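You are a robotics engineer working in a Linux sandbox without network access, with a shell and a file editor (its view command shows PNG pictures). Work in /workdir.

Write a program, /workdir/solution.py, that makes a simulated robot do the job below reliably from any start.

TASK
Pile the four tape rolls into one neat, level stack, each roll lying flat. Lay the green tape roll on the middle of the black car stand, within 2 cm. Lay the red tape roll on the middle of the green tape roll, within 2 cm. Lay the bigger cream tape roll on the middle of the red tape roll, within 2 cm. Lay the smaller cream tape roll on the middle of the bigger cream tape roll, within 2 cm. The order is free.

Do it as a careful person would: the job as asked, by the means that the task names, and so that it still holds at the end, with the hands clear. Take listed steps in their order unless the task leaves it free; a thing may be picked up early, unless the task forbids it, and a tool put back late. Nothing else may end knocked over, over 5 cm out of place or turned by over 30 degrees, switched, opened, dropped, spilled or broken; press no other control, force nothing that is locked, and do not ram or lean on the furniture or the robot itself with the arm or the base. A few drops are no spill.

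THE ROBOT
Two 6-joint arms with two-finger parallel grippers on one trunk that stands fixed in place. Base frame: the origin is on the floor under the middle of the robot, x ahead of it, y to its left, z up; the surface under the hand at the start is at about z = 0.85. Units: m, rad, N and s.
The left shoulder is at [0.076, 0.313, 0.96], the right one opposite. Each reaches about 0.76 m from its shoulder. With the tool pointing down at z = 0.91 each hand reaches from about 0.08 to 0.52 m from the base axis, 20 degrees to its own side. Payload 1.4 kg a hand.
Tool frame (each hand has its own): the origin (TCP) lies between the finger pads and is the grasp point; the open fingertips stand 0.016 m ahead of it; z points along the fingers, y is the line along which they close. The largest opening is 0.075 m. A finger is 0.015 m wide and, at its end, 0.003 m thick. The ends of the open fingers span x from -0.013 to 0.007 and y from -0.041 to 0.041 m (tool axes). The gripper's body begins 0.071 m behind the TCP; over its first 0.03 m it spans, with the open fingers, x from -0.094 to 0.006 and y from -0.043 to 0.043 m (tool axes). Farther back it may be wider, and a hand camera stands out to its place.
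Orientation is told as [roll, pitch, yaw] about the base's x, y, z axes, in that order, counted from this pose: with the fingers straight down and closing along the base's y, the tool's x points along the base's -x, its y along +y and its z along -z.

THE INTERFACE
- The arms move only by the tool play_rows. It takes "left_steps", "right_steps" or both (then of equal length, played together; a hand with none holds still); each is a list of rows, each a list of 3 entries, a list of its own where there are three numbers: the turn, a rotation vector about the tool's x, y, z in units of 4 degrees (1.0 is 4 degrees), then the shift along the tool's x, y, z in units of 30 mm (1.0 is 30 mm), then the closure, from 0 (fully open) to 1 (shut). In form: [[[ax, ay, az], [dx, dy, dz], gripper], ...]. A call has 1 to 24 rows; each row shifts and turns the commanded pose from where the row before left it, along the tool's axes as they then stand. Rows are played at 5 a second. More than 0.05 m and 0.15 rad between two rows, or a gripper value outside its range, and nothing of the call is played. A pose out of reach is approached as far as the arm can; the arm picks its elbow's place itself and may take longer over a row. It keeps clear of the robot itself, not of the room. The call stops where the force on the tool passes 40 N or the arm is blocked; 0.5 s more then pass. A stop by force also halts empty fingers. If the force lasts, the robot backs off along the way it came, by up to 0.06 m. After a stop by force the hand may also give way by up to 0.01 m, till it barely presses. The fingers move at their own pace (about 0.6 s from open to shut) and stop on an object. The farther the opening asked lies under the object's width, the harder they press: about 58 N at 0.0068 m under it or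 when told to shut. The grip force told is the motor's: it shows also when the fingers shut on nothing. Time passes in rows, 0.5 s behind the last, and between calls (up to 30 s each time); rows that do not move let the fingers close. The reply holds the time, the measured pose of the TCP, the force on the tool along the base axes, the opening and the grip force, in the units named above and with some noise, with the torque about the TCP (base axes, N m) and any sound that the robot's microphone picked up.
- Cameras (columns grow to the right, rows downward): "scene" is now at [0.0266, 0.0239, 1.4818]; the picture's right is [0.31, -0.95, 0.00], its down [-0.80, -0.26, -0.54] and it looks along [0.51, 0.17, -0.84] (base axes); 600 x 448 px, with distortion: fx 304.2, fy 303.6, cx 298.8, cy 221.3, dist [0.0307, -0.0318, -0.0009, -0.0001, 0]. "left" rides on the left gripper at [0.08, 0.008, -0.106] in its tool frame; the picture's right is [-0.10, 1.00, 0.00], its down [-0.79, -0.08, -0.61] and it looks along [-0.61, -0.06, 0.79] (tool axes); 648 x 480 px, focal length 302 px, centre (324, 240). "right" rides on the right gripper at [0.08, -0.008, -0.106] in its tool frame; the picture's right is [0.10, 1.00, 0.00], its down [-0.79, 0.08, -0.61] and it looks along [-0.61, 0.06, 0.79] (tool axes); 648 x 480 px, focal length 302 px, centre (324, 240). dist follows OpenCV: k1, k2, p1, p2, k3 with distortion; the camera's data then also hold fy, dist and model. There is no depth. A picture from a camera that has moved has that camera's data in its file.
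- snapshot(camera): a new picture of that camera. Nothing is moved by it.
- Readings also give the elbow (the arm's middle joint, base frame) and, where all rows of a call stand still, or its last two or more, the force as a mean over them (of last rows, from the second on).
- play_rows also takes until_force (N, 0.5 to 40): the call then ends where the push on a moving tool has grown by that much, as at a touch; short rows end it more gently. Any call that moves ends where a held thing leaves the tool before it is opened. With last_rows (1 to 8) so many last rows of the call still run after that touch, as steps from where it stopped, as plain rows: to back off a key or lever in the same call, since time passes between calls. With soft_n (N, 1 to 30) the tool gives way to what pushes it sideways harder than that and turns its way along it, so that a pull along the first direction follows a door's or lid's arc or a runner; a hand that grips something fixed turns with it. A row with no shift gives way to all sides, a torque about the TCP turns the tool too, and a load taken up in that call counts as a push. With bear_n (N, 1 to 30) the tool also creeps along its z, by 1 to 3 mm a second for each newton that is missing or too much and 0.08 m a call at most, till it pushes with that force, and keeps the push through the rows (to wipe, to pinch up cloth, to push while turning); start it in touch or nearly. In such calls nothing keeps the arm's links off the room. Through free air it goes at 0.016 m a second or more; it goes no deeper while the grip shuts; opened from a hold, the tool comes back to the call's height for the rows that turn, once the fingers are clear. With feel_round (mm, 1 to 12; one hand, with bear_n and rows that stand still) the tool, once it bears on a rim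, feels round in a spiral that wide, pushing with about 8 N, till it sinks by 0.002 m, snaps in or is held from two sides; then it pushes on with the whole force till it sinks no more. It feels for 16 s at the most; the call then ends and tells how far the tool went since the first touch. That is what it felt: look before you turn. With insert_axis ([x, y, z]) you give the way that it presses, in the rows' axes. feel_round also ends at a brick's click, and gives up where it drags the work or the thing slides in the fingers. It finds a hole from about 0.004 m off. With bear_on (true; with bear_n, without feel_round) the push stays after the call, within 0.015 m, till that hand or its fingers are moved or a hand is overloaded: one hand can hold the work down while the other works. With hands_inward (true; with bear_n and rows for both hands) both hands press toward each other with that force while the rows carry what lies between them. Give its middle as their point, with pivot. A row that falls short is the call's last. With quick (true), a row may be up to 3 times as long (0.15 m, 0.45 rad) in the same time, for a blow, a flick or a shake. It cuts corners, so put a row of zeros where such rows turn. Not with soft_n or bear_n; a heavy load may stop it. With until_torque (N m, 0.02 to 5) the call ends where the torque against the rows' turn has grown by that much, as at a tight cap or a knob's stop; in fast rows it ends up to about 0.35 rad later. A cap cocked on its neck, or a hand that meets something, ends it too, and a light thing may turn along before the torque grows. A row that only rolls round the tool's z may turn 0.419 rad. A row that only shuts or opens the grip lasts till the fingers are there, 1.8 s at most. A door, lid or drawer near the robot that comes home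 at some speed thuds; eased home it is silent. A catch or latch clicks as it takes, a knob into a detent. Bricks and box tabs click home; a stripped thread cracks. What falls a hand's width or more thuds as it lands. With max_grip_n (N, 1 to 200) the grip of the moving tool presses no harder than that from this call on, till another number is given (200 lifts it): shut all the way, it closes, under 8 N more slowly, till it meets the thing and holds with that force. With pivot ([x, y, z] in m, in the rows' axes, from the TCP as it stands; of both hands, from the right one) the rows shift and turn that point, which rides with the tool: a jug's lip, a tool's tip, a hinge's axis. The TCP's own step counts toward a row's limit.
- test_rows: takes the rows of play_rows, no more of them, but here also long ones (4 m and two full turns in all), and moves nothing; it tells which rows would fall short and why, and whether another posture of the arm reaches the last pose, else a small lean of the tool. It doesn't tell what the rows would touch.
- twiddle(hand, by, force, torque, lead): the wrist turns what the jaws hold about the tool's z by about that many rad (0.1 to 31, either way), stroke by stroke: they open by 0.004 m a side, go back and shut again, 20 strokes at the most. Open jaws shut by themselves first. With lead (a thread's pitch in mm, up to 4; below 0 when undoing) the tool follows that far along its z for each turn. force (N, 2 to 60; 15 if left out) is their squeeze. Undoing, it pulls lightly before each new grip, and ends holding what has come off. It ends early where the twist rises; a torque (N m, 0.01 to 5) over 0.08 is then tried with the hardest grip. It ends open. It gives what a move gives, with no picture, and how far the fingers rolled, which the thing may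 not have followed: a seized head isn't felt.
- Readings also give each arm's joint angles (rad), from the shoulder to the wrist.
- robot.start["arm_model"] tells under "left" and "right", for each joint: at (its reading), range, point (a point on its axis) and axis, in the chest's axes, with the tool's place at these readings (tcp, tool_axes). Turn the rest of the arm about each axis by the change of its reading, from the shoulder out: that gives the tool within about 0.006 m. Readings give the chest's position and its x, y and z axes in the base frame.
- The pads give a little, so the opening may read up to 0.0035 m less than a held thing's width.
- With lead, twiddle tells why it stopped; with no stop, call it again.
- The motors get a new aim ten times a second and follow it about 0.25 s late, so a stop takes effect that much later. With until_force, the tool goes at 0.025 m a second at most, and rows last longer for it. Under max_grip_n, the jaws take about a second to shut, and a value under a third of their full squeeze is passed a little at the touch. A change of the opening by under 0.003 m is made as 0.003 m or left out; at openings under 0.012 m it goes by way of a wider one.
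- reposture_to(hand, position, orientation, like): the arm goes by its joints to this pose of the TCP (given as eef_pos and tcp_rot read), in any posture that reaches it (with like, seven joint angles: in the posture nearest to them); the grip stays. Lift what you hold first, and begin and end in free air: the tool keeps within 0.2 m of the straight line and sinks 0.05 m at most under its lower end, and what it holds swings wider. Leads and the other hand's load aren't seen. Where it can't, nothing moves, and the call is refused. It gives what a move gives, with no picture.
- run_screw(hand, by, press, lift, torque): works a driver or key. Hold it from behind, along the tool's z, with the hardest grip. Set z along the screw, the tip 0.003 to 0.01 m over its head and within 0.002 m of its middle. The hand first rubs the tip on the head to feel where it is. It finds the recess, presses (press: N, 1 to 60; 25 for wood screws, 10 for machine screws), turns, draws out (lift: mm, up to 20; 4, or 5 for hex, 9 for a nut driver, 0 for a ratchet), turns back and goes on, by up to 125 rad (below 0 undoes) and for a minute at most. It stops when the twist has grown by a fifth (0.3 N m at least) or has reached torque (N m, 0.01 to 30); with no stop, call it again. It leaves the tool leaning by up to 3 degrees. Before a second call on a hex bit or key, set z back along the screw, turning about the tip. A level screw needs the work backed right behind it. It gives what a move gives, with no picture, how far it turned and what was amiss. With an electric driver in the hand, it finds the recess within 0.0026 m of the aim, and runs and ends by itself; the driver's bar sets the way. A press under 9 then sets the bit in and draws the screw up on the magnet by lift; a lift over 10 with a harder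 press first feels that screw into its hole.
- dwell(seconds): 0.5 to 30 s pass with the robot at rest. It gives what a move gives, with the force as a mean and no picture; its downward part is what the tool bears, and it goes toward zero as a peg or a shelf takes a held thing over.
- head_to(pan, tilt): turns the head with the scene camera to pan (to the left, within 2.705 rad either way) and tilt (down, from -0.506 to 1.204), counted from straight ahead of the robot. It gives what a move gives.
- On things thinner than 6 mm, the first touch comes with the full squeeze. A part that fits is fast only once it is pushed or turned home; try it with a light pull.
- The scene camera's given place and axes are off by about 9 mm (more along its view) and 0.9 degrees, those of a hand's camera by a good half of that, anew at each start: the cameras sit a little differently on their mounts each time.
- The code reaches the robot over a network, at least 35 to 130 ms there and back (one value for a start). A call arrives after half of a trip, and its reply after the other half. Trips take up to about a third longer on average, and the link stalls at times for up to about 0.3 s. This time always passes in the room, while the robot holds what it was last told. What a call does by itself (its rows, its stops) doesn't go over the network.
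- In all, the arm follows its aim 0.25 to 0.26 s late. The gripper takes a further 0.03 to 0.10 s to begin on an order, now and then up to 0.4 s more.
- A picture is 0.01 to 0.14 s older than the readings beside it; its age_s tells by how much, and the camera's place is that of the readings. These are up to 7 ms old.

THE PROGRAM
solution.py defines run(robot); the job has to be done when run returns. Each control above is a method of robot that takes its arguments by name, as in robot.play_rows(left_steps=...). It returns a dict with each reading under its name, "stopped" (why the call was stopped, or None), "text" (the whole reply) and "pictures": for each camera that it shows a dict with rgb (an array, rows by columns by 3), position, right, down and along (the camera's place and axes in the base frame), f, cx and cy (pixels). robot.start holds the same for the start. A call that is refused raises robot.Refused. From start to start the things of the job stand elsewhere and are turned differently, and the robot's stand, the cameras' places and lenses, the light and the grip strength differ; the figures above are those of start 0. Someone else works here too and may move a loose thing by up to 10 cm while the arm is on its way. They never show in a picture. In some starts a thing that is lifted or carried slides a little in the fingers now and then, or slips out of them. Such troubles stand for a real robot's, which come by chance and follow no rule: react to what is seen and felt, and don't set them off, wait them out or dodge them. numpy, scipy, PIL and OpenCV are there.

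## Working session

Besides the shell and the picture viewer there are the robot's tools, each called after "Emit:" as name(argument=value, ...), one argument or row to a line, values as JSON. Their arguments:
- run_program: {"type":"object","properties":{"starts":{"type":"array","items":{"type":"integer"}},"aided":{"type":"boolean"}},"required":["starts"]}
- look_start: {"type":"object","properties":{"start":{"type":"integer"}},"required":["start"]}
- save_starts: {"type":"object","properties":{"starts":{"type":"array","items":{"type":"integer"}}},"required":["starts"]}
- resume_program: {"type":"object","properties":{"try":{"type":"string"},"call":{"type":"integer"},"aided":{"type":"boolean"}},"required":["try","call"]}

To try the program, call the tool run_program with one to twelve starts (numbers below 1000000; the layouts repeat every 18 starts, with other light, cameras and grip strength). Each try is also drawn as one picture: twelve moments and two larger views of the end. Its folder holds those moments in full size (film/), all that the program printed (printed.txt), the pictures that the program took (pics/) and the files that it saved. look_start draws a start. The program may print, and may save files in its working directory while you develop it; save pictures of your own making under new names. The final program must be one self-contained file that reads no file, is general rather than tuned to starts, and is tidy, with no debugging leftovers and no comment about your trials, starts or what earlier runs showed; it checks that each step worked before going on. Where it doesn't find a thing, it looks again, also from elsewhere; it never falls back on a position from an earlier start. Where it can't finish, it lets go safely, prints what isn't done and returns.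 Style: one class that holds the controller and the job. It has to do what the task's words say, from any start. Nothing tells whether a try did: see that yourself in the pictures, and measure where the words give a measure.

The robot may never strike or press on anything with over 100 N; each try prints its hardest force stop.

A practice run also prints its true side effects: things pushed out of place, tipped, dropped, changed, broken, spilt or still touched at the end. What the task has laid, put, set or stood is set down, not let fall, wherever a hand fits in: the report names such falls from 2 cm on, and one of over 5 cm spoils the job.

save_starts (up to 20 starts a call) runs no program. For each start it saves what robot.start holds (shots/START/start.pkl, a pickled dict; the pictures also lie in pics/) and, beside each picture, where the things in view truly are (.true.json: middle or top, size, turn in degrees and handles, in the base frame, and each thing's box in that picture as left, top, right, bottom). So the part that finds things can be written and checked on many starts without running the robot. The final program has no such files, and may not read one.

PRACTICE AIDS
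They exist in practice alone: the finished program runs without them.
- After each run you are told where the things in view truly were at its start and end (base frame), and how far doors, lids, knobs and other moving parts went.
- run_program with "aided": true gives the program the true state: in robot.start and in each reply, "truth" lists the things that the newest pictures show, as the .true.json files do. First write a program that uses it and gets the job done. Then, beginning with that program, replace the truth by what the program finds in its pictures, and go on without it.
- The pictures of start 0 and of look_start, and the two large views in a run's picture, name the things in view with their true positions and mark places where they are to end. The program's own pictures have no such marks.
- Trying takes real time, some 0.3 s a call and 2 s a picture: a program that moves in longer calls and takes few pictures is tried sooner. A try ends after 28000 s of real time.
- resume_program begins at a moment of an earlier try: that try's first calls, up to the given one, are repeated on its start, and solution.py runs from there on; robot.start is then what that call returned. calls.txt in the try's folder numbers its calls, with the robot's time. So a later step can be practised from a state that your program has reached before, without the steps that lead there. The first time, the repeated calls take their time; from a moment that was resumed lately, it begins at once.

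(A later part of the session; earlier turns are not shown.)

```bash
cd /workdir; cat src/c_vision.py
```

```text
    # ------------------------------------------------------------------ pictures

    def make_view(self, picture, side=None):
        """A picture with its camera and the colour maps that the searches use."""
        image = cv2.GaussianBlur(picture["rgb"].astype(np.float32), (0, 0), 0.7)
        pixels = image[::4, ::4].reshape(-1, 3)
        ranked = pixels[np.argsort(pixels.sum(1))]
        white = ranked[int(0.7 * len(ranked)):int(0.9 * len(ranked))].mean(0)
        image = image / np.maximum(white, 1.0)
        red, green, blue = np.moveaxis(image + 0.03, -1, 0)
        view = dict(
            side=side, image=image, light=image.mean(-1),
            green=ramp(1 - np.maximum(red, blue) / green, 0.08, 0.25),
            red=ramp(1 - np.maximum(green, blue) / red, 0.35, 0.55),
            cream=1 - 2 * blue / (red + green),
            position=np.array(picture["position"], float),
            axes=np.array([picture["right"], picture["down"], picture["along"]], float).T,
            focal=np.array([picture["f"], picture.get("fy", picture["f"])]),
            centre=np.array([picture["cx"], picture["cy"]]), dist=picture.get("dist"),
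            covered=np.zeros(image.shape[:2], np.float32))
        if side:
            hand = self.hands[side]
            view["read_tool"] = view["axes"] @ hand["camera_axes"].T
            view["tcp"] = view["position"] - view["read_tool"] @ hand["camera_place"]
            view["gap"] = self.gap(side)
            self.seat_camera(view)
            self.measure_mount(view)
            self.mask_gripper(view)
        return view

    def seat_camera(self, view):
        """Place a hand's camera by what is known of its mount and of the wrist's error."""
        hand = self.hands[view["side"]]
        shift = np.median(hand["mount_shifts"], axis=0) if hand["mount_shifts"] else 0.0
        view["tool"] = view["read_tool"] @ hand["lean"]
        view["position"] = view["tcp"] + view["tool"] @ (hand["camera_place"] + shift)
        view["axes"] = view["tool"] @ hand["camera_axes"]

    @staticmethod
    def project(view, points):
        local = (points - view["position"]) @ view["axes"]
        xy = local[..., :2] / np.maximum(local[..., 2:], 1e-3)
        if view["dist"] is not None:
            k1, k2, p1, p2, k3 = view["dist"]
            x, y = xy[..., 0], xy[..., 1]
            r2 = np.minimum(x * x + y * y, 2.0)
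            radial = 1 + r2 * (k1 + r2 * (k2 + r2 * k3))
            xy = np.stack([x * radial + 2 * p1 * x * y + p2 * (r2 + 2 * x * x),
                           y * radial + 2 * p2 * x * y + p1 * (r2 + 2 * y * y)], -1)
        return xy * view["focal"] + view["centre"]

    @staticmethod
    def sample(image, pixels, outside=None):
        """Values of an image at pixels given in an array of shape (rows, columns, 2)."""
        border = cv2.BORDER_REPLICATE if outside is None else cv2.BORDER_CONSTANT
        pixels = np.clip(pixels, -1e4, 1e4).astype(np.float32)
        return cv2.remap(image, pixels, None, cv2.INTER_LINEAR, borderMode=border,
                         borderValue=outside or 0.0)

    def on_hand(self, view, points):
        return self.project(view, view["tcp"] + points @ view["tool"].T)

    def measure_mount(self, view):
        """Find from the fingertips in the picture how the camera sits on its mount."""
        if view["gap"] < 0.04 or self.held:
            return
        hand = self.hands[view["side"]]
        tips = (FINGER_TIP + [0, view["gap"] / 2, 0]) * [[1, -1, 1], [1, 1, 1]]
        seen = [self.find_fingertip(view, pixel) for pixel in self.on_hand(view, tips)]
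        if any(pixel is None for pixel in seen):
            return
        rays = unit(np.c_[(np.array(seen) - view["centre"]) / view["focal"], [1, 1]]
                    @ hand["camera_axes"].T)
        across = np.vstack([np.eye(3) - np.outer(ray, ray) for ray in rays])
        wanted = np.r_[across[:3] @ tips[0], across[3:] @ tips[1]]
        place = np.linalg.lstsq(across, wanted, rcond=None)[0]
        shift = place - hand["camera_place"]
        if np.linalg.norm(across @ place - wanted) < 0.0015 and np.linalg.norm(shift) < 0.02:
            hand["mount_shifts"].append(shift)
            self.seat_camera(view)

    @staticmethod
    def find_fingertip(view, pixel):
        """The top of the dark wedge near a pixel, or None where its background is dark."""
        zoom, half = 4, 40
        left, top = np.round(pixel).astype(int) - half
        patch = view["light"][max(top, 0):top + 2 * half, max(left, 0):left + 2 * half]
        if patch.shape != (2 * half, 2 * half):
            return None
        patch = cv2.resize(patch, None, fx=zoom, fy=zoom, interpolation=cv2.INTER_LINEAR)
        dark, bright = np.percentile(patch[-40:], 10), np.median(patch[:40])
        if dark > 0.6 * bright:
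            return None
        labels = cv2.connectedComponents((patch < (dark + bright) / 2).astype(np.uint8))[1]
        lowest = labels[-1][labels[-1] > 0]
        if not len(lowest):
            return None
        wedge = labels == np.bincount(lowest).argmax()
        widths = wedge.sum(1) / zoom
        row = int(np.argmax(widths >= 2))
        if not 2 * zoom < row < len(wedge) - 14 * zoom:
            return None
        if widths[row + 3 * zoom] > 11 or not 7 < widths[row + 12 * zoom] < 21:
            return None
        column = np.nonzero(wedge[row + zoom])[0].mean()
        return np.array([left + (column + 0.5) / zoom - 0.5, top + row / zoom - 0.5])

    def mask_gripper(self, view):
        view["fingers"] = np.zeros_like(view["covered"])
        for sign in (-1, 1):
            hull = (FINGER_HULL + [0, view["gap"] / 2, 0]) * [1, sign, 1]
            self.paint(view["fingers"], self.on_hand(view, hull), 4)
        rail = self.on_hand(view, RAIL_EDGE)
        self.paint(view["covered"], np.vstack([rail, rail + [0, 300]]), 4)

    @staticmethod
    def paint(mask, pixels, margin):
        hull = cv2.convexHull(np.round(np.clip(pixels, -1e4, 1e4)).astype(np.int32))
        cv2.fillConvexPoly(mask, hull, 1.0)
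        cv2.polylines(mask, [hull], True, 1.0, 2 * margin)

    def behind(self, view, things):
        """The same view with everything masked that these rolls cover."""
        view = dict(view, covered=view["covered"].copy())
        for thing in things:
            self.paint(view["covered"], self.project(view, self.outline(view, thing)[0]),
                       3 if view["side"] else 1)
        return view

    def visible(self, view, points, pixels):
        hidden = self.sample(view["covered"], pixels, 1.0) > 0.5
        if view["side"]:
            beside = np.abs((points - view["tcp"]) @ view["tool"][:, 1]) > view["gap"] / 2 + 0.003
            hidden |= beside & (self.sample(view["fingers"], pixels) > 0.5)
        return ~hidden

    # ------------------------------------------------------------------ coarse search

    def probe(self, view, key, points):
        """Map values at points of shape (guesses, samples, 3); NaN where they are hidden."""
        pixels = self.project(view, points)
        return np.where(self.visible(view, points, pixels), self.sample(view[key], pixels), np.nan)

    @staticmethod
    def average(values, otherwise):
        """Mean of each row's visible values; rows with few of them lean toward a default."""
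        count = np.isfinite(values).sum(1)
        missing = np.maximum(0.35 * values.shape[1] - count, 0.0)
        return (np.nansum(values, 1) + missing * otherwise) / (count + missing)

    def roll_scores(self, view, name, middles, on_bench):
        """How well a roll lying flat at each of these middles explains the picture (0 to 1)."""
        roll = ROLLS[name]
        radius, core, top = roll["radius"], roll["core"], roll["height"] / 2
        toward = unit((view["position"] - middles) * [1, 1, 0])[:, None]
        across = np.cross(UP, toward)

        def ring(size, height, angles):
            return middles[:, None] + height * UP + size * (
                toward * np.cos(angles)[:, None] + across * np.sin(angles)[:, None])

        full, near = np.linspace(0, 2 * np.pi, 12, endpoint=False), np.linspace(-1.2, 1.2, 7)
        face = ring((radius + core) / 2, top, full)
        wall = np.hstack([ring(radius, 0.5 * top, near), ring(radius, -0.5 * top, near)])
        outside = np.hstack([ring(radius + 0.006, -top, near), ring(radius + 0.006, top, near + np.pi),
                             ring(radius + 0.006, 0.0, np.array([-1.5, 1.5]))])
        clear = 1.0
        if on_bench:
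            clear = ramp(self.average(ramp(self.probe(view, "light", outside), 0.4, 0.65), 1.0), 0.3, 0.75)
        if roll["tint"] != "cream":
            tint = roll["tint"]
            taped = self.average(self.probe(view, tint, np.hstack([face, wall])), 0.0)
            bare = np.hstack([ring(0.7 * core, top, full), outside])
            return clear * (taped - self.average(self.probe(view, tint, bare), 0.3))
        disc = np.hstack([ring(0.65 * core, top, full), ring(0.0, top, full[:3])])
        face_light, disc_light = self.probe(view, "light", face), self.probe(view, "light", disc)
        bright, dark = self.average(face_light, 0.0), self.average(disc_light, 1.0)
        uneven = (self.average(np.abs(face_light - bright[:, None]), 0.2)
                  + self.average(np.abs(disc_light - dark[:, None]), 0.2))
        contrast = (bright - dark - uneven) / np.maximum(bright, 0.6)
        yellow = self.average(ramp(self.probe(view, "cream", wall), 0.0, 0.07), 0.5)
        lit = ramp(self.average(self.probe(view, "light", wall), 0.6), 0.25, 0.45)
        return clear * contrast / 0.6 * lit * (0.6 + 0.4 * yellow)

    def stand_scores(self, view, middles, yaw):
        """How well the stand, with its top's middle at each of these places, fits (0 to 1)."""
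        pose = turn(UP * yaw)
        inside, outside = [], []
        for plate, facing in zip(STAND_PLATES, (-1, 1)):
            rim, normals = self.plate_rim(plate, 4)
            normals = normals @ pose.T
            rim = middles[:, None] + rim @ pose.T + UP * (plate[4] - STAND_HEIGHT)
            free = facing * ((view["position"] - rim) * normals).sum(-1) > 0
            inside.append(self.probe(view, "light", rim - 0.006 * normals))
            outside.append(np.where(free, self.probe(view, "light", rim + 0.009 * normals), np.nan))
        return (self.average(ramp(np.hstack(outside), 0.45, 0.65), 0.3)
                - self.average(ramp(np.hstack(inside), 0.45, 0.65), 1.0))

    def search(self, view, name, places, on_bench):
        """Up to three likely, distinct places for a thing, as things with a score."""
        places = np.vstack([part[self.promising(view, name, part)]
                            for part in np.array_split(places, len(places) // 20000 + 1)])
        if not len(places):
            return []
        parts = np.array_split(places, len(places) // 5000 + 1)
        yaws = np.arange(18) * np.pi / 18 if name == STAND else np.zeros(1)
        scores = np.array([np.concatenate([self.stand_scores(view, part, yaw) if name == STAND
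                                           else self.roll_scores(view, name, part, on_bench)
                                           for part in parts]) for yaw in yaws])
        yaws, scores, found = yaws[scores.argmax(0)], scores.max(0), []
        while len(found) < 3 and scores.max() > (0.45 if name == STAND else 0.3):
            best = scores.argmax()
            found.append(dict(name=name, at=places[best], pose=turn(UP * yaws[best]), score=scores[best]))
            scores[np.linalg.norm(places - places[best], axis=1) < 0.02] = 0.0
        return found

    def promising(self, view, name, places):
        """A quick test that rules out most places: some of the thing's colour has to be there."""
        cross = np.array([[1, 0, 0], [0, 1, 0], [-1, 0, 0], [0, -1, 0]])
        if name == STAND:
            light = self.probe(view, "light", places[:, None] + 0.034 * cross)
            return ((light > 0.7).sum(1) < 2) & (light < 0.7).any(1)
        roll = ROLLS[name]
        face = places[:, None] + UP * roll["height"] / 2
        if roll["tint"] == "cream":
            return (self.probe(view, "light", face + 0.4 * roll["core"] * cross) < 0.75).any(1)
        return (self.probe(view, roll["tint"], face + 0.026 * cross) > 0.4).any(1)

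    # ------------------------------------------------------------------ edge fit

    @staticmethod
    def plate_rim(plate, count):
        """Points along a rounded plate's rim and their outward normals, in its own axes."""
        length, width, corner = plate[:3]
        points, normals = [], []
        for quarter in range(4):
            out, along = turn(UP * quarter * np.pi / 2).T[:2]
            depth, half = (length, width) if quarter % 2 == 0 else (width, length)
            points += [out * depth + along * (half - corner) * t for t in np.linspace(-1, 1, count)]
            normals += [out] * count + [unit(out + along)]
            points.append(out * (depth - corner) + along * (half - corner) + normals[-1] * corner)
        return np.array(points), np.array(normals)

    def outline(self, view, thing):
        """A thing's edges as this camera sees them.

        Gives points, the edge's direction at each, a direction out of the shape, and a sign:
        1 where the picture must get brighter outward, -1 darker, 0 where it may do either.
        """
        eye = (view["position"] - thing["at"]) @ thing["pose"]
        parts = self.stand_edges(eye) if thing["name"] == STAND else self.roll_edges(thing["name"], eye)
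        points, outward = (np.vstack([part[i] for part in parts]) for i in (0, 1))
        along = np.vstack([np.broadcast_to(part[2], part[0].shape) for part in parts])
        signs = np.concatenate([np.full(len(part[0]), part[3]) for part in parts])
        pose = thing["pose"].T
        return thing["at"] + points @ pose, along @ pose, outward @ pose, signs

    @staticmethod
    def roll_edges(name, eye):
        roll = ROLLS[name]
        radius, top = roll["radius"], UP * roll["height"] / 2 * (1 if eye[2] >= 0 else -1)
        bearing = np.arctan2(eye[1], eye[0])
        grazing = np.arccos(min(1.0, radius / max(np.hypot(eye[0], eye[1]), 1e-6)))
        angles = (np.arange(48) - 23.5) * np.pi / 24
        out = np.c_[np.cos(bearing + angles), np.sin(bearing + angles), 0 * angles]
        along, near = np.cross(UP, out), np.abs(angles) < grazing
        face_seen = abs(eye[2]) - abs(top[2]) > 0.05 * np.linalg.norm(eye)
        rim = near | face_seen
        parts = [(out[rim] * radius + top, out[rim], along[rim], 0),
                 (out[near] * radius - top, out[near], along[near], 0)]
        for angle in (bearing - grazing, bearing + grazing) if grazing > 0.3 else ():
            flank = np.tile([np.cos(angle), np.sin(angle), 0.0], (7, 1))
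            parts.append((flank * radius + np.linspace(-0.7, 0.7, 7)[:, None] * top, flank, UP, 0))
        if face_seen and roll["hole"]:
            parts += [(out * roll["core"] + top, out, along, -1), (out * roll["hole"] + top, out, along, 1)]
        elif face_seen:
            parts.append((out * roll["core"] + top, out, along, 1))
        return parts

    def stand_edges(self, eye):
        parts = []
        for plate, other in zip(STAND_PLATES, STAND_PLATES[::-1]):
            rim, normals = self.plate_rim(plate, 14)
            facing = ((eye - rim) * normals).sum(1) > 0
            rim = rim + UP * (np.where(facing, plate[3], plate[4])[:, None] - STAND_HEIGHT)
            # An edge that is seen against the other plate, or hidden by it, doesn't show.
            shows = np.ones(len(rim), bool)
            for level in other[3:]:
                share = (level - STAND_HEIGHT - eye[2]) / (rim[:, 2:] - eye[2])
                shows &= (np.abs(eye + share * (rim - eye))[:, :2] > np.add(other[:2], 0.003)).any(1)
            parts.append((rim[shows], normals[shows], np.cross(UP, normals[shows]), 1))
        return parts

    def find_edges(self, view, pixels, normals, signs, reach):
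        """Offset (px) and strength of the likeliest edge along each normal."""
        steps = np.arange(-reach - 1.0, reach + 1.01, 0.5)
        colours = self.sample(view["image"], pixels[:, None] + steps[:, None] * normals[:, None])
        change = colours[:, 2:] - colours[:, :-2]
        brighter = change.mean(-1)
        strength = np.sqrt(brighter ** 2 + 3 * ((change - brighter[..., None]) ** 2).mean(-1))
        strength *= brighter * signs[:, None] >= 0
        before, here, after = strength[:, :-2], strength[:, 1:-1], strength[:, 2:]
        steps = steps[2:-2]
        peaks = np.where((here >= before) & (here > after), here, 0.0)
        chosen = np.arange(len(pixels)), np.argmax(np.sqrt(peaks) * np.exp(-(steps / reach) ** 2), 1)
        bend = np.minimum(before - 2 * here + after, -1e-9)[chosen]
        return steps[chosen[1]] + np.clip(0.25 * (before - after)[chosen] / bend, -0.5, 0.5), peaks[chosen]

    def fit(self, view, start, spread, tilt_spread, reaches=(6, 5, 4, 3, 2.5, 2, 2, 2)):
        """Fit a thing's pose to the picture's edges, held near its start by the two spreads.

        The result's support is the share of its visible edges that the picture confirms.
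        """
        thing = dict(start, support=0.0, shown=0.0)
        yaw_spread = 0.3 if thing["name"] == STAND else 1e-3
        stiffness = 1 / np.r_[np.broadcast_to(spread, 3), tilt_spread, tilt_spread, yaw_spread] ** 2
        for reach in reaches:
            points, along, outward, signs = self.outline(view, thing)
            if not len(points):
                break
            pixels = self.project(view, points)
            normals = unit(self.project(view, points + 1e-4 * along) - pixels)[:, ::-1] * [1, -1]

            def motion(direction):
                return ((self.project(view, points + 1e-4 * direction) - pixels) * normals).sum(1) / 1e-4

            normals *= np.where(motion(outward) < 0, -1, 1)[:, None]
            shown = self.visible(view, points[None], pixels[None])[0]
            tube = signs < 0
            offsets, strengths = self.find_edges(view, pixels, normals, np.maximum(signs, 0), reach)
            if tube.any():
                inner = self.find_edges(self.tinted(view, thing), pixels[tube], normals[tube],
                                        -signs[tube], reach)
                offsets[tube], strengths[tube] = inner
            weights = shown * ramp(strengths, 0.008, 0.05) / (1 + (offsets / (0.25 * reach)) ** 2)
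            slopes = np.array([motion(axis) for axis in np.eye(3)]
                              + [motion(np.cross(axis, points - thing["at"])) for axis in np.eye(3)]).T
            strayed = np.r_[thing["at"] - start["at"], turn_vector(thing["pose"] @ start["pose"].T)]
            step = np.linalg.solve(slopes.T @ (slopes * weights[:, None]) + np.diag(stiffness),
                                   slopes.T @ (weights * offsets) - stiffness * strayed)
            confirmed = shown & (np.abs(offsets) < 1.0) & (strengths > 0.015)
            thing.update(at=thing["at"] + step[:3], pose=turn(step[3:]) @ thing["pose"],
                         support=confirmed.sum() / max(shown.sum(), 20), shown=shown.mean())
        return thing

    @staticmethod
    def tinted(view, thing):
        """The view with the roll's tint in place of its colours."""
        return dict(image=cv2.merge([0.3 * view[ROLLS[thing["name"]]["tint"]]] * 3))
```

```bash
cd /workdir; cat src/d_job.py; cat dev/debug.py; cat dev/mont.py
```

```text
    # ------------------------------------------------------------------ finding things

    def look(self, camera):
        picture = self.robot.snapshot(camera=camera)["pictures"][camera]
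        return self.make_view(picture, camera if camera in SIDES else None)

    def find(self, view, name, places, on_bench=False):
        """The thing at the best of these places, fitted to the picture; None if it isn't there."""
        found = []
        for start in self.search(view, name, places, on_bench):
            if view["side"]:
                thing = self.fit(view, start, 0.012, 0.05)
            else:
                thing = self.fit(view, start, [0.01, 0.01, 0.0005], 0.002, (3, 2.5, 2, 2))
            if thing["support"] > 0.55 and thing["shown"] > 0.2:
                found.append(thing)
        return max(found, key=lambda thing: thing["score"] + thing["support"], default=None)

    def find_near(self, view, name, middle, reach):
        """Find a thing around where it is expected. A hand's camera also judges its height."""
        step = 0.007 if name == STAND else 0.0022 if ROLLS[name]["tint"] == "cream" else 0.004
        heights = around(0.016, 0.008) if view["side"] else [0.0]
        return self.find(view, name, middle + grid(around(reach, step), around(reach, step), heights))

    def find_on_bench(self, view, name):
        step = 0.008 if name == STAND else 0.002 if ROLLS[name]["tint"] == "cream" else 0.004
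        height = STAND_HEIGHT if name == STAND else ROLLS[name]["height"] / 2
        places = grid(np.arange(*WORK_AREA[0], step), np.arange(*WORK_AREA[1], step), [BENCH_Z + height])
        return self.find(view, name, places, on_bench=True)

    def find_on_stand(self, view, name):
        """A roll that lies anywhere on the stand or on the stack."""
        stand, half = self.things[STAND], ROLLS[name]["height"] / 2
        length, width = STAND_PLATES[0][:2]
        places = [stand["at"] + grid(around(length, 0.002), around(width, 0.002), [half]) @ stand["pose"].T]
        if self.stacked:
            top = self.things[ORDER[self.stacked - 1]]
            places.append(self.seat(name, top) + grid(around(0.02, 0.002), around(0.02, 0.002), [0.0]))
        return self.find(view, name, np.vstack(places))

    def survey(self):
        """Look over the bench with the hands out of the way, till the next step's things are found."""
        for side in SIDES:
            self.park(side)
        for pan, tilt in HEAD_VIEWS:
            if np.abs(np.subtract(self.state["head pan, tilt"], (pan, tilt))).max() > 0.03:
                self.state = self.robot.head_to(pan=pan, tilt=tilt)
                self.state = self.robot.dwell(seconds=0.5)
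            view = self.look("scene")
            if self.scene_shifts:
                view["position"] = view["position"] + np.median(self.scene_shifts, axis=0)
            seen = self.read_scene(view)
            if STAND in seen and (self.held or self.stacked == len(ORDER) or ORDER[self.stacked] in seen):
                return
        self.search_with_hands(seen)

    def read_scene(self, view):
        """Bring the things' places and the stack's height up to date; gives the names seen."""
        known = self.things.get(STAND)
        stand = known and self.find_near(view, STAND, known["at"] * [1, 1, 0] + UP * (BENCH_Z + STAND_HEIGHT), 0.02)
        stand = stand or self.find_on_bench(view, STAND)
        if not stand:
            return set()
        self.things[STAND] = dict(stand, from_scene=True)
        stack = []
        for name in ORDER[:self.stacked]:
            stack.append(dict(name=name, at=self.seat(name, stack[-1] if stack else stand), pose=np.eye(3)))
        self.stacked = self.count_stack(view, stack)
        seen = {STAND, *ORDER[:self.stacked]}
        for name in ORDER[self.stacked:]:
            if self.held and name == self.held["name"]:
                continue
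            raised, flat = self.find_on_stand(view, name), self.find_on_bench(view, name)
            thing = raised if raised and (not flat or raised["score"] > flat["score"] - 0.1) else flat
            if thing:
                self.things[name] = dict(thing, from_scene=True)
                seen.add(name)
        self.bare_spots = self.find_bare_spots(view)
        return seen

    def count_stack(self, view, stack):
        """How many rolls of the stack are still seen in their places, judged from the top down."""
        above = []
        for expected in reversed(stack):
            name = expected["name"]
            places = expected["at"] + grid(around(0.024, 0.002), around(0.024, 0.002), [0.0])
            if not above:
                thing = self.find(view, name, places)
            else:
                thing = dict(expected, at=np.r_[above[-1]["at"][:2], expected["at"][2]])
            if thing:
                above.append(thing)
                self.things[name] = thing
            else:
                self.things.pop(name, None)
        return len(above)

    def find_bare_spots(self, view):
        spots = grid(np.arange(0.33, 0.58, 0.03), around(0.36, 0.03), [BENCH_Z])
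        patch = grid(around(0.048, 0.008), around(0.048, 0.008), [0.0])
        light = np.nan_to_num(self.probe(view, "light", spots[:, None] + patch))
        return spots[light.min(1) > 0.6]

    def search_with_hands(self, seen):
        """Look from above with the hands' cameras for what the scene camera doesn't show."""
        name = ORDER[min(self.stacked, len(ORDER) - 1)] if STAND in seen else STAND
        for side in SIDES if not self.held else ():
            for x, y in ((0.42, 0.34), (0.44, 0.12), (0.28, 0.12)):
                position = np.array([x, y * SIDES[side], 1.07])
                axes = tool_axes(self.bearing(side, position), np.radians(30))
                self.travel(side, self.within_reach(side, position, axes, 0.02))
                thing = self.find_on_bench(self.look(side), name)
                if thing:
                    height = STAND_HEIGHT if name == STAND else ROLLS[name]["height"] / 2
                    self.things[name] = dict(thing, at=np.r_[thing["at"][:2], BENCH_Z + height])
                    break
            self.park(side)
            if thing and name != STAND:
                return
        raise RuntimeError(f"the {name} is not to be seen")

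    def sight(self, view, name, reach=None):
        """Measure a known thing with a hand's camera, and learn the wrist's error from its axis.

        With a reach it is searched for; without, it has just been measured from nearby.
        """
        known = self.things[name]
        if reach:
            thing = self.find_near(view, name, known["at"], reach)
        else:
            thing = self.fit(view, known, 0.004, 0.012)
            if thing["support"] < 0.6:
                thing = self.find_near(view, name, known["at"], 0.02)
        if not thing:
            raise RuntimeError(f"the {name} is not where it was")
        if thing["pose"][2, 2] < np.cos(np.radians(12)):
            raise RuntimeError(f"the {name} does not lie flat")
        upright = turn_between(thing["pose"][:, 2], UP)
        hand = self.hands[view["side"]]
        hand["lean"] = view["read_tool"].T @ upright @ view["tool"]
        self.seat_camera(view)
        thing.update(at=view["tcp"] + upright @ (thing["at"] - view["tcp"]), pose=upright @ thing["pose"],
                     from_scene=False)
        if known.get("from_scene") and apart(thing["at"], known["at"]) < 0.035:
            self.learn_scene_shift((thing["at"] - known["at"]) * [1, 1, 0])
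        self.things[name] = thing
        return thing

    def learn_scene_shift(self, miss):
        """Move the scene camera, and all that only it has seen, toward what a hand saw."""
        before = np.median(self.scene_shifts, axis=0) if self.scene_shifts else np.zeros(3)
        self.scene_shifts.append(before + miss)
        for thing in self.things.values():
            if thing.get("from_scene"):
                thing["at"] = thing["at"] + np.median(self.scene_shifts, axis=0) - before

    def sight_held(self, view):
        """Measure how the roll sits in the fingers; gives it as a thing in the base frame."""
        held, tcp, tool = self.held, view["tcp"], view["tool"]
        start = dict(name=held["name"], at=tcp + tool @ held["at"], pose=tool @ held["pose"])
        thing = self.fit(view, start, 0.004, 0.04)
        if thing["support"] < 0.75:
            starts = [dict(start, at=start["at"] + tool @ [x, 0.0, z], pose=turn(tool[:, 1] * angle) @ start["pose"])
                      for x, z, angle in grid(around(0.006, 0.006), [-0.004, 0.0, 0.005, 0.01], around(0.25, 0.25))]
            thing = max([thing] + [self.fit(view, guess, 0.005, 0.1) for guess in starts],
                        key=lambda fitted: fitted["support"])
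        if thing["support"] < 0.5:
            raise RuntimeError(f"the {held['name']} can't be made out in the fingers")
        held.update(at=tool.T @ (thing["at"] - tcp), pose=tool.T @ thing["pose"])
        return thing

    # ------------------------------------------------------------------ taking a roll

    def pick(self, name):
        side, axes = self.plan_pick(name, SIDES)
        self.set_gap(side, self.opening(name))
        for _ in range(3):
            expected = self.things[name]["at"]
            self.travel(side, self.hover(side, self.grip_point(name, expected, axes), axes, HOVER))
            thing = self.sight(self.look(side), name, 0.045)
            axes = self.plan_pick(name, [side])[1]
            if apart(thing["at"], expected) < 0.02:
                break
        height = ROLLS[name]["height"]
        self.travel(side, self.hover(side, self.grip_point(name, thing["at"], axes), axes, height + 0.03))
        for standoff, tolerance in ((height + 0.006, 0.0025), (0.0, 0.002)):
            for _ in range(4):
                goal = self.hover(side, self.grip_point(name, thing["at"], axes), axes, standoff)
                self.nudge(side, *goal)
                view = self.look(side)
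                thing = self.sight(view, name)
                goal = self.hover(side, self.grip_point(name, thing["at"], axes), axes, standoff)
                if np.linalg.norm(goal[0] - view["tcp"]) < tolerance:
                    break
        miss = view["tcp"] - self.grip_point(name, thing["at"], axes)
        if np.linalg.norm(miss) > 0.008:
            raise RuntimeError(f"the fingers don't get round the {name}")
        self.set_gap(side, 0.0)
        if abs(self.gap(side) - 2 * ROLLS[name]["radius"] + 0.002) > 0.006:
            self.set_gap(side, self.opening(name))
            raise RuntimeError(f"the grasp missed the {name}")
        tool = view["tool"]
        self.held = dict(side=side, name=name, at=tool.T @ (thing["at"] - view["tcp"]) * [1, 0, 1],
                         pose=tool.T, floor=thing["at"][2] - height / 2)
        self.withdraw(side, 0.04)
        self.sight_held(self.look(side))

    # ------------------------------------------------------------------ laying it down

    def carrying_pose(self, middle, heading):
        """The tool's pose that holds the roll level with its middle at a place."""
        normal = self.held["pose"][:, 2]
        axes = tool_axes(heading, np.arctan2(-normal[0], -normal[2]))
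        axes = turn_between(axes @ normal, UP) @ axes
        return middle - axes @ self.held["at"], axes

    def place(self):
        side, name = self.held["side"], self.held["name"]
        spot, heading = self.plan_place(side, name)
        if spot is None:
            self.lay_on_stack(side, name, heading)
        else:
            self.lay_on_bench(side, name, spot, heading)

    def lay_on_stack(self, side, name, heading):
        below = self.support_of(name)["name"]

        def goal(standoff):
            return self.hover(side, *self.carrying_pose(self.seat(name, self.things[below]), heading), standoff)

        def measure(reach=None):
            view = self.look(side)
            roll = self.sight_held(view)
            self.sight(self.behind(view, [roll]), below, reach)
            return view["tcp"]

        for _ in range(3):
            expected = self.things[below]["at"]
            self.travel(side, goal(HOVER))
            measure(0.045)
            if apart(self.things[below]["at"], expected) < 0.02:
                break
        self.move(side, goal(0.04), step=0.02)
        for standoff, tolerance in ((0.022, 0.004), (0.007, 0.0015)):
            for _ in range(4):
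                self.nudge(side, *goal(standoff))
                tcp = measure()
                if apart(goal(standoff)[0], tcp) < tolerance:
                    break
        if apart(goal(standoff)[0], self.carrying_pose(self.seat(name, self.things[below]), heading)[0]) > 0.006:
            raise RuntimeError(f"the {side} arm doesn't reach the stack")
        self.nudge(side, *goal(-0.001), rounds=1)
        for _ in range(3):
            tcp = measure()
            if tcp[2] - goal(0.0)[0][2] < 0.0015:
                break
            self.nudge(side, *goal(-0.001), rounds=1)
        self.let_go()
        self.check_laid(side, name)

    def lay_on_bench(self, side, name, spot, heading):
        self.travel(side, self.hover(side, *self.carrying_pose(spot, heading), 0.05))
        self.sight_held(self.look(side))
        self.lower_to_touch(side, *self.carrying_pose(spot + 0.018 * UP, heading))
        self.let_go()

    def lower_to_touch(self, side, position, axes):
        """From a pose, go down in short steps till the hand no longer follows."""
        self.move(side, (position, axes), step=0.015)
        heights = []
        for depth in np.arange(1, 18) * 0.003:
            self.move(side, (position - depth * UP, axes), step=0.015)
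            heights.append(self.read_pose(side)[0][2])
            if len(heights) > 3 and heights[-3] - heights[-1] < 0.0015:
                return

    def let_go(self):
        side, name = self.held["side"], self.held["name"]
        position, axes = self.pose(side)
        self.things[name] = dict(name=name, at=position + axes @ self.held["at"], pose=np.eye(3))
        self.held = None
        self.set_gap(side, self.opening(name))
        self.withdraw(side, ROLLS[name]["height"] + 0.025)

    def check_laid(self, side, name):
        """Count the roll as stacked if the hand's camera shows it flat and centred."""
        view = self.look(side)
        roll = self.sight(view, name, 0.015)
        support = self.sight(self.behind(view, [roll]), self.support_of(name)["name"])
        miss = self.things[name]["at"] - self.seat(name, support)
        self.tries[name] += 1
        allowed = 0.016 if self.tries[name] > 1 else 0.012 if support["name"] == STAND else 0.006
        if np.linalg.norm(miss[:2]) > allowed or abs(miss[2]) > 0.005:
            raise RuntimeError(f"the {name} lies {1000 * np.linalg.norm(miss):.0f} mm off its place")
        self.stacked += 1
        print(f"The {name} lies on the {support['name']}, {1000 * np.linalg.norm(miss[:2]):.0f} mm off its middle.")

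    # ------------------------------------------------------------------ the job

    def do_job(self):
        for _ in range(MAX_ROUNDS):
            try:
                self.survey()
                if self.stacked == len(ORDER):
                    print("The four rolls are stacked on the car stand.")
                    return
                if not self.held:
                    self.pick(ORDER[self.stacked])
                self.place()
            except (RuntimeError, self.robot.Refused) as trouble:
                print(f"Looking again: {trouble}.")
        print("Not done: " + ", ".join(ORDER[self.stacked:]))


def run(robot):
    TapeStacker(robot).do_job()


# ---------------- development only
import pickle, time, builtins, traceback
_out=open('out.txt','w')
def print(*a):
    builtins.print(*a,file=_out,flush=True)
np.set_printoptions(precision=4,suppress=True,linewidth=170)
class Spy:
    def __init__(s,r): s.r=r; s.start=r.start; s.Refused=r.Refused; s.n=0; s.truth=r.start.get('truth')
    def __getattr__(s,k):
        def f(**kw):
            o=getattr(s.r,k)(**kw); s.n+=1
            if o.get('truth'): s.truth=o['truth']
            for l in o['text'].split('\n'):
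                if not l.startswith(('left_','right_','time','chest','head pan','taken','left joints','right joints')): print('   !!',s.n,l[:230])
            if o.get('stopped'): print('   !! stopped',o['stopped'])
            return o
        return f
mm=lambda v:np.round(np.asarray(v)*1e3,1)
class Debug(TapeStacker):
    log=[];k=0
    def look(s,c):
        v=super().look(c); s.k+=1; v['k']=s.k; v['drawn']=np.clip(v['image'][...,::-1]*190,0,255).astype(np.uint8).copy()
        tr=[(t['name'][:4],t['centre'],t.get('tilt')) for t in (s.robot.truth or []) if 'tape' in t['name'] or 'stand' in t['name']]
        print(f" #{s.k} call {s.robot.n} t={s.state['time']:.0f} {c}", (f"tcp {v['tcp']} F {s.state[c+'_force']} gap {v['gap']}" if c!='scene' else tr))
        s.log.append(dict(k=s.k,cam=c,state={k:x for k,x in s.state.items() if k not in('pictures','truth')},hands=pickle.loads(pickle.dumps(s.hands)),held=pickle.loads(pickle.dumps(s.held)),things=pickle.loads(pickle.dumps(s.things)),stacked=s.stacked,shifts=list(s.scene_shifts),truth=s.robot.truth))
        s.draw(v,None); return v
    def draw(s,v,t,col=(255,0,255)):
        if t:
            P=s.outline(v,t)[0];u=s.project(v,P);ok=s.visible(v,P[None],u[None])[0]
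            for x in u[ok]: cv2.circle(v['drawn'],tuple(np.round(x).astype(int).tolist()),0,col)
        cv2.putText(v['drawn'],str(v['k']),(5,25),0,0.8,(0,255,255),2)
        cv2.imwrite('v%03d.jpg'%v['k'],v['drawn'])
    def sight(s,v,name,reach=None,**kw):
        k=s.things[name]['at']; t=super().sight(v,name,reach,**kw); s.draw(v,t)
        h=s.hands[v['side']]
        print(f"    {name}: {t['at']} d {mm(t['at']-k)} sup {t['support']:.2f} shown {t['shown']:.2f} sc {t.get('score',0):.2f} lean {np.degrees(turn_vector(h['lean'])).round(1)}", ('mount %s'%mm(h['mount_shifts'][-1]) if reach and h['mount_shifts'] else ''))
        return t
    def sight_held(s,v):
        t=super().sight_held(v); s.draw(v,t,(255,255,0))
        print(f"    held {t['at']} in tool {mm(s.held['at'])} n {s.held['pose'][:,2].round(3)} tilt {np.degrees(np.arccos(t['pose'][2,2])):.1f} sup {t['support']:.2f}")
        return t
    def read_scene(s,v):
        seen=super().read_scene(v)
        for n in seen: s.draw(v,s.things[n])
        print('    scene',s.stacked,' | '.join(f"{n[:5]} {s.things[n]['at'].round(3)} {s.things[n].get('score',0):.2f}/{s.things[n].get('support',0):.2f}" for n in [STAND]+ORDER if n in seen))
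        return seen
    def plan_pick(s,name,sides):
        r=super().plan_pick(name,sides); print('  plan',name,r[0],'tilt %.0f'%np.degrees(np.arccos(-r[1][2,2])),'swing %.0f'%np.degrees(np.arctan2(r[1][1,2],r[1][0,2])-s.bearing(r[0],s.things[name]['at']))); return r
    def plan_place(s,side,name):
        r=super().plan_place(side,name); print('  place',r); return r
    def set_gap(s,side,g):
        super().set_gap(side,g); print('  gap',g,'->',s.gap(side),s.state[side+'_grasp_force'])
def run(robot):
    d=Debug(Spy(robot))
    try: d.do_job()
    except Exception: print(traceback.format_exc()); raise
    finally: pickle.dump(d.log,open('log.pkl','wb'))
import sys,cv2,numpy as np
d=sys.argv[1];ims=[]
for a in sys.argv[2:]:
    im=cv2.imread(f'runs/{d}/v{int(a):03d}.jpg')
    if im.shape[1]==600: c=im[90:330,140:460]
    else: c=im[100:340,164:484]
    c=cv2.resize(c,None,fx=1.6,fy=1.6,interpolation=cv2.INTER_CUBIC);cv2.putText(c,a,(5,25),0,.8,(0,255,255),2);ims.append(c)
while len(ims)%3 and len(ims)>3: ims.append(ims[0]*0)
cv2.imwrite('/tmp/h.png',np.vstack([np.hstack(ims[i:i+3]) for i in range(0,len(ims),3)]))
```

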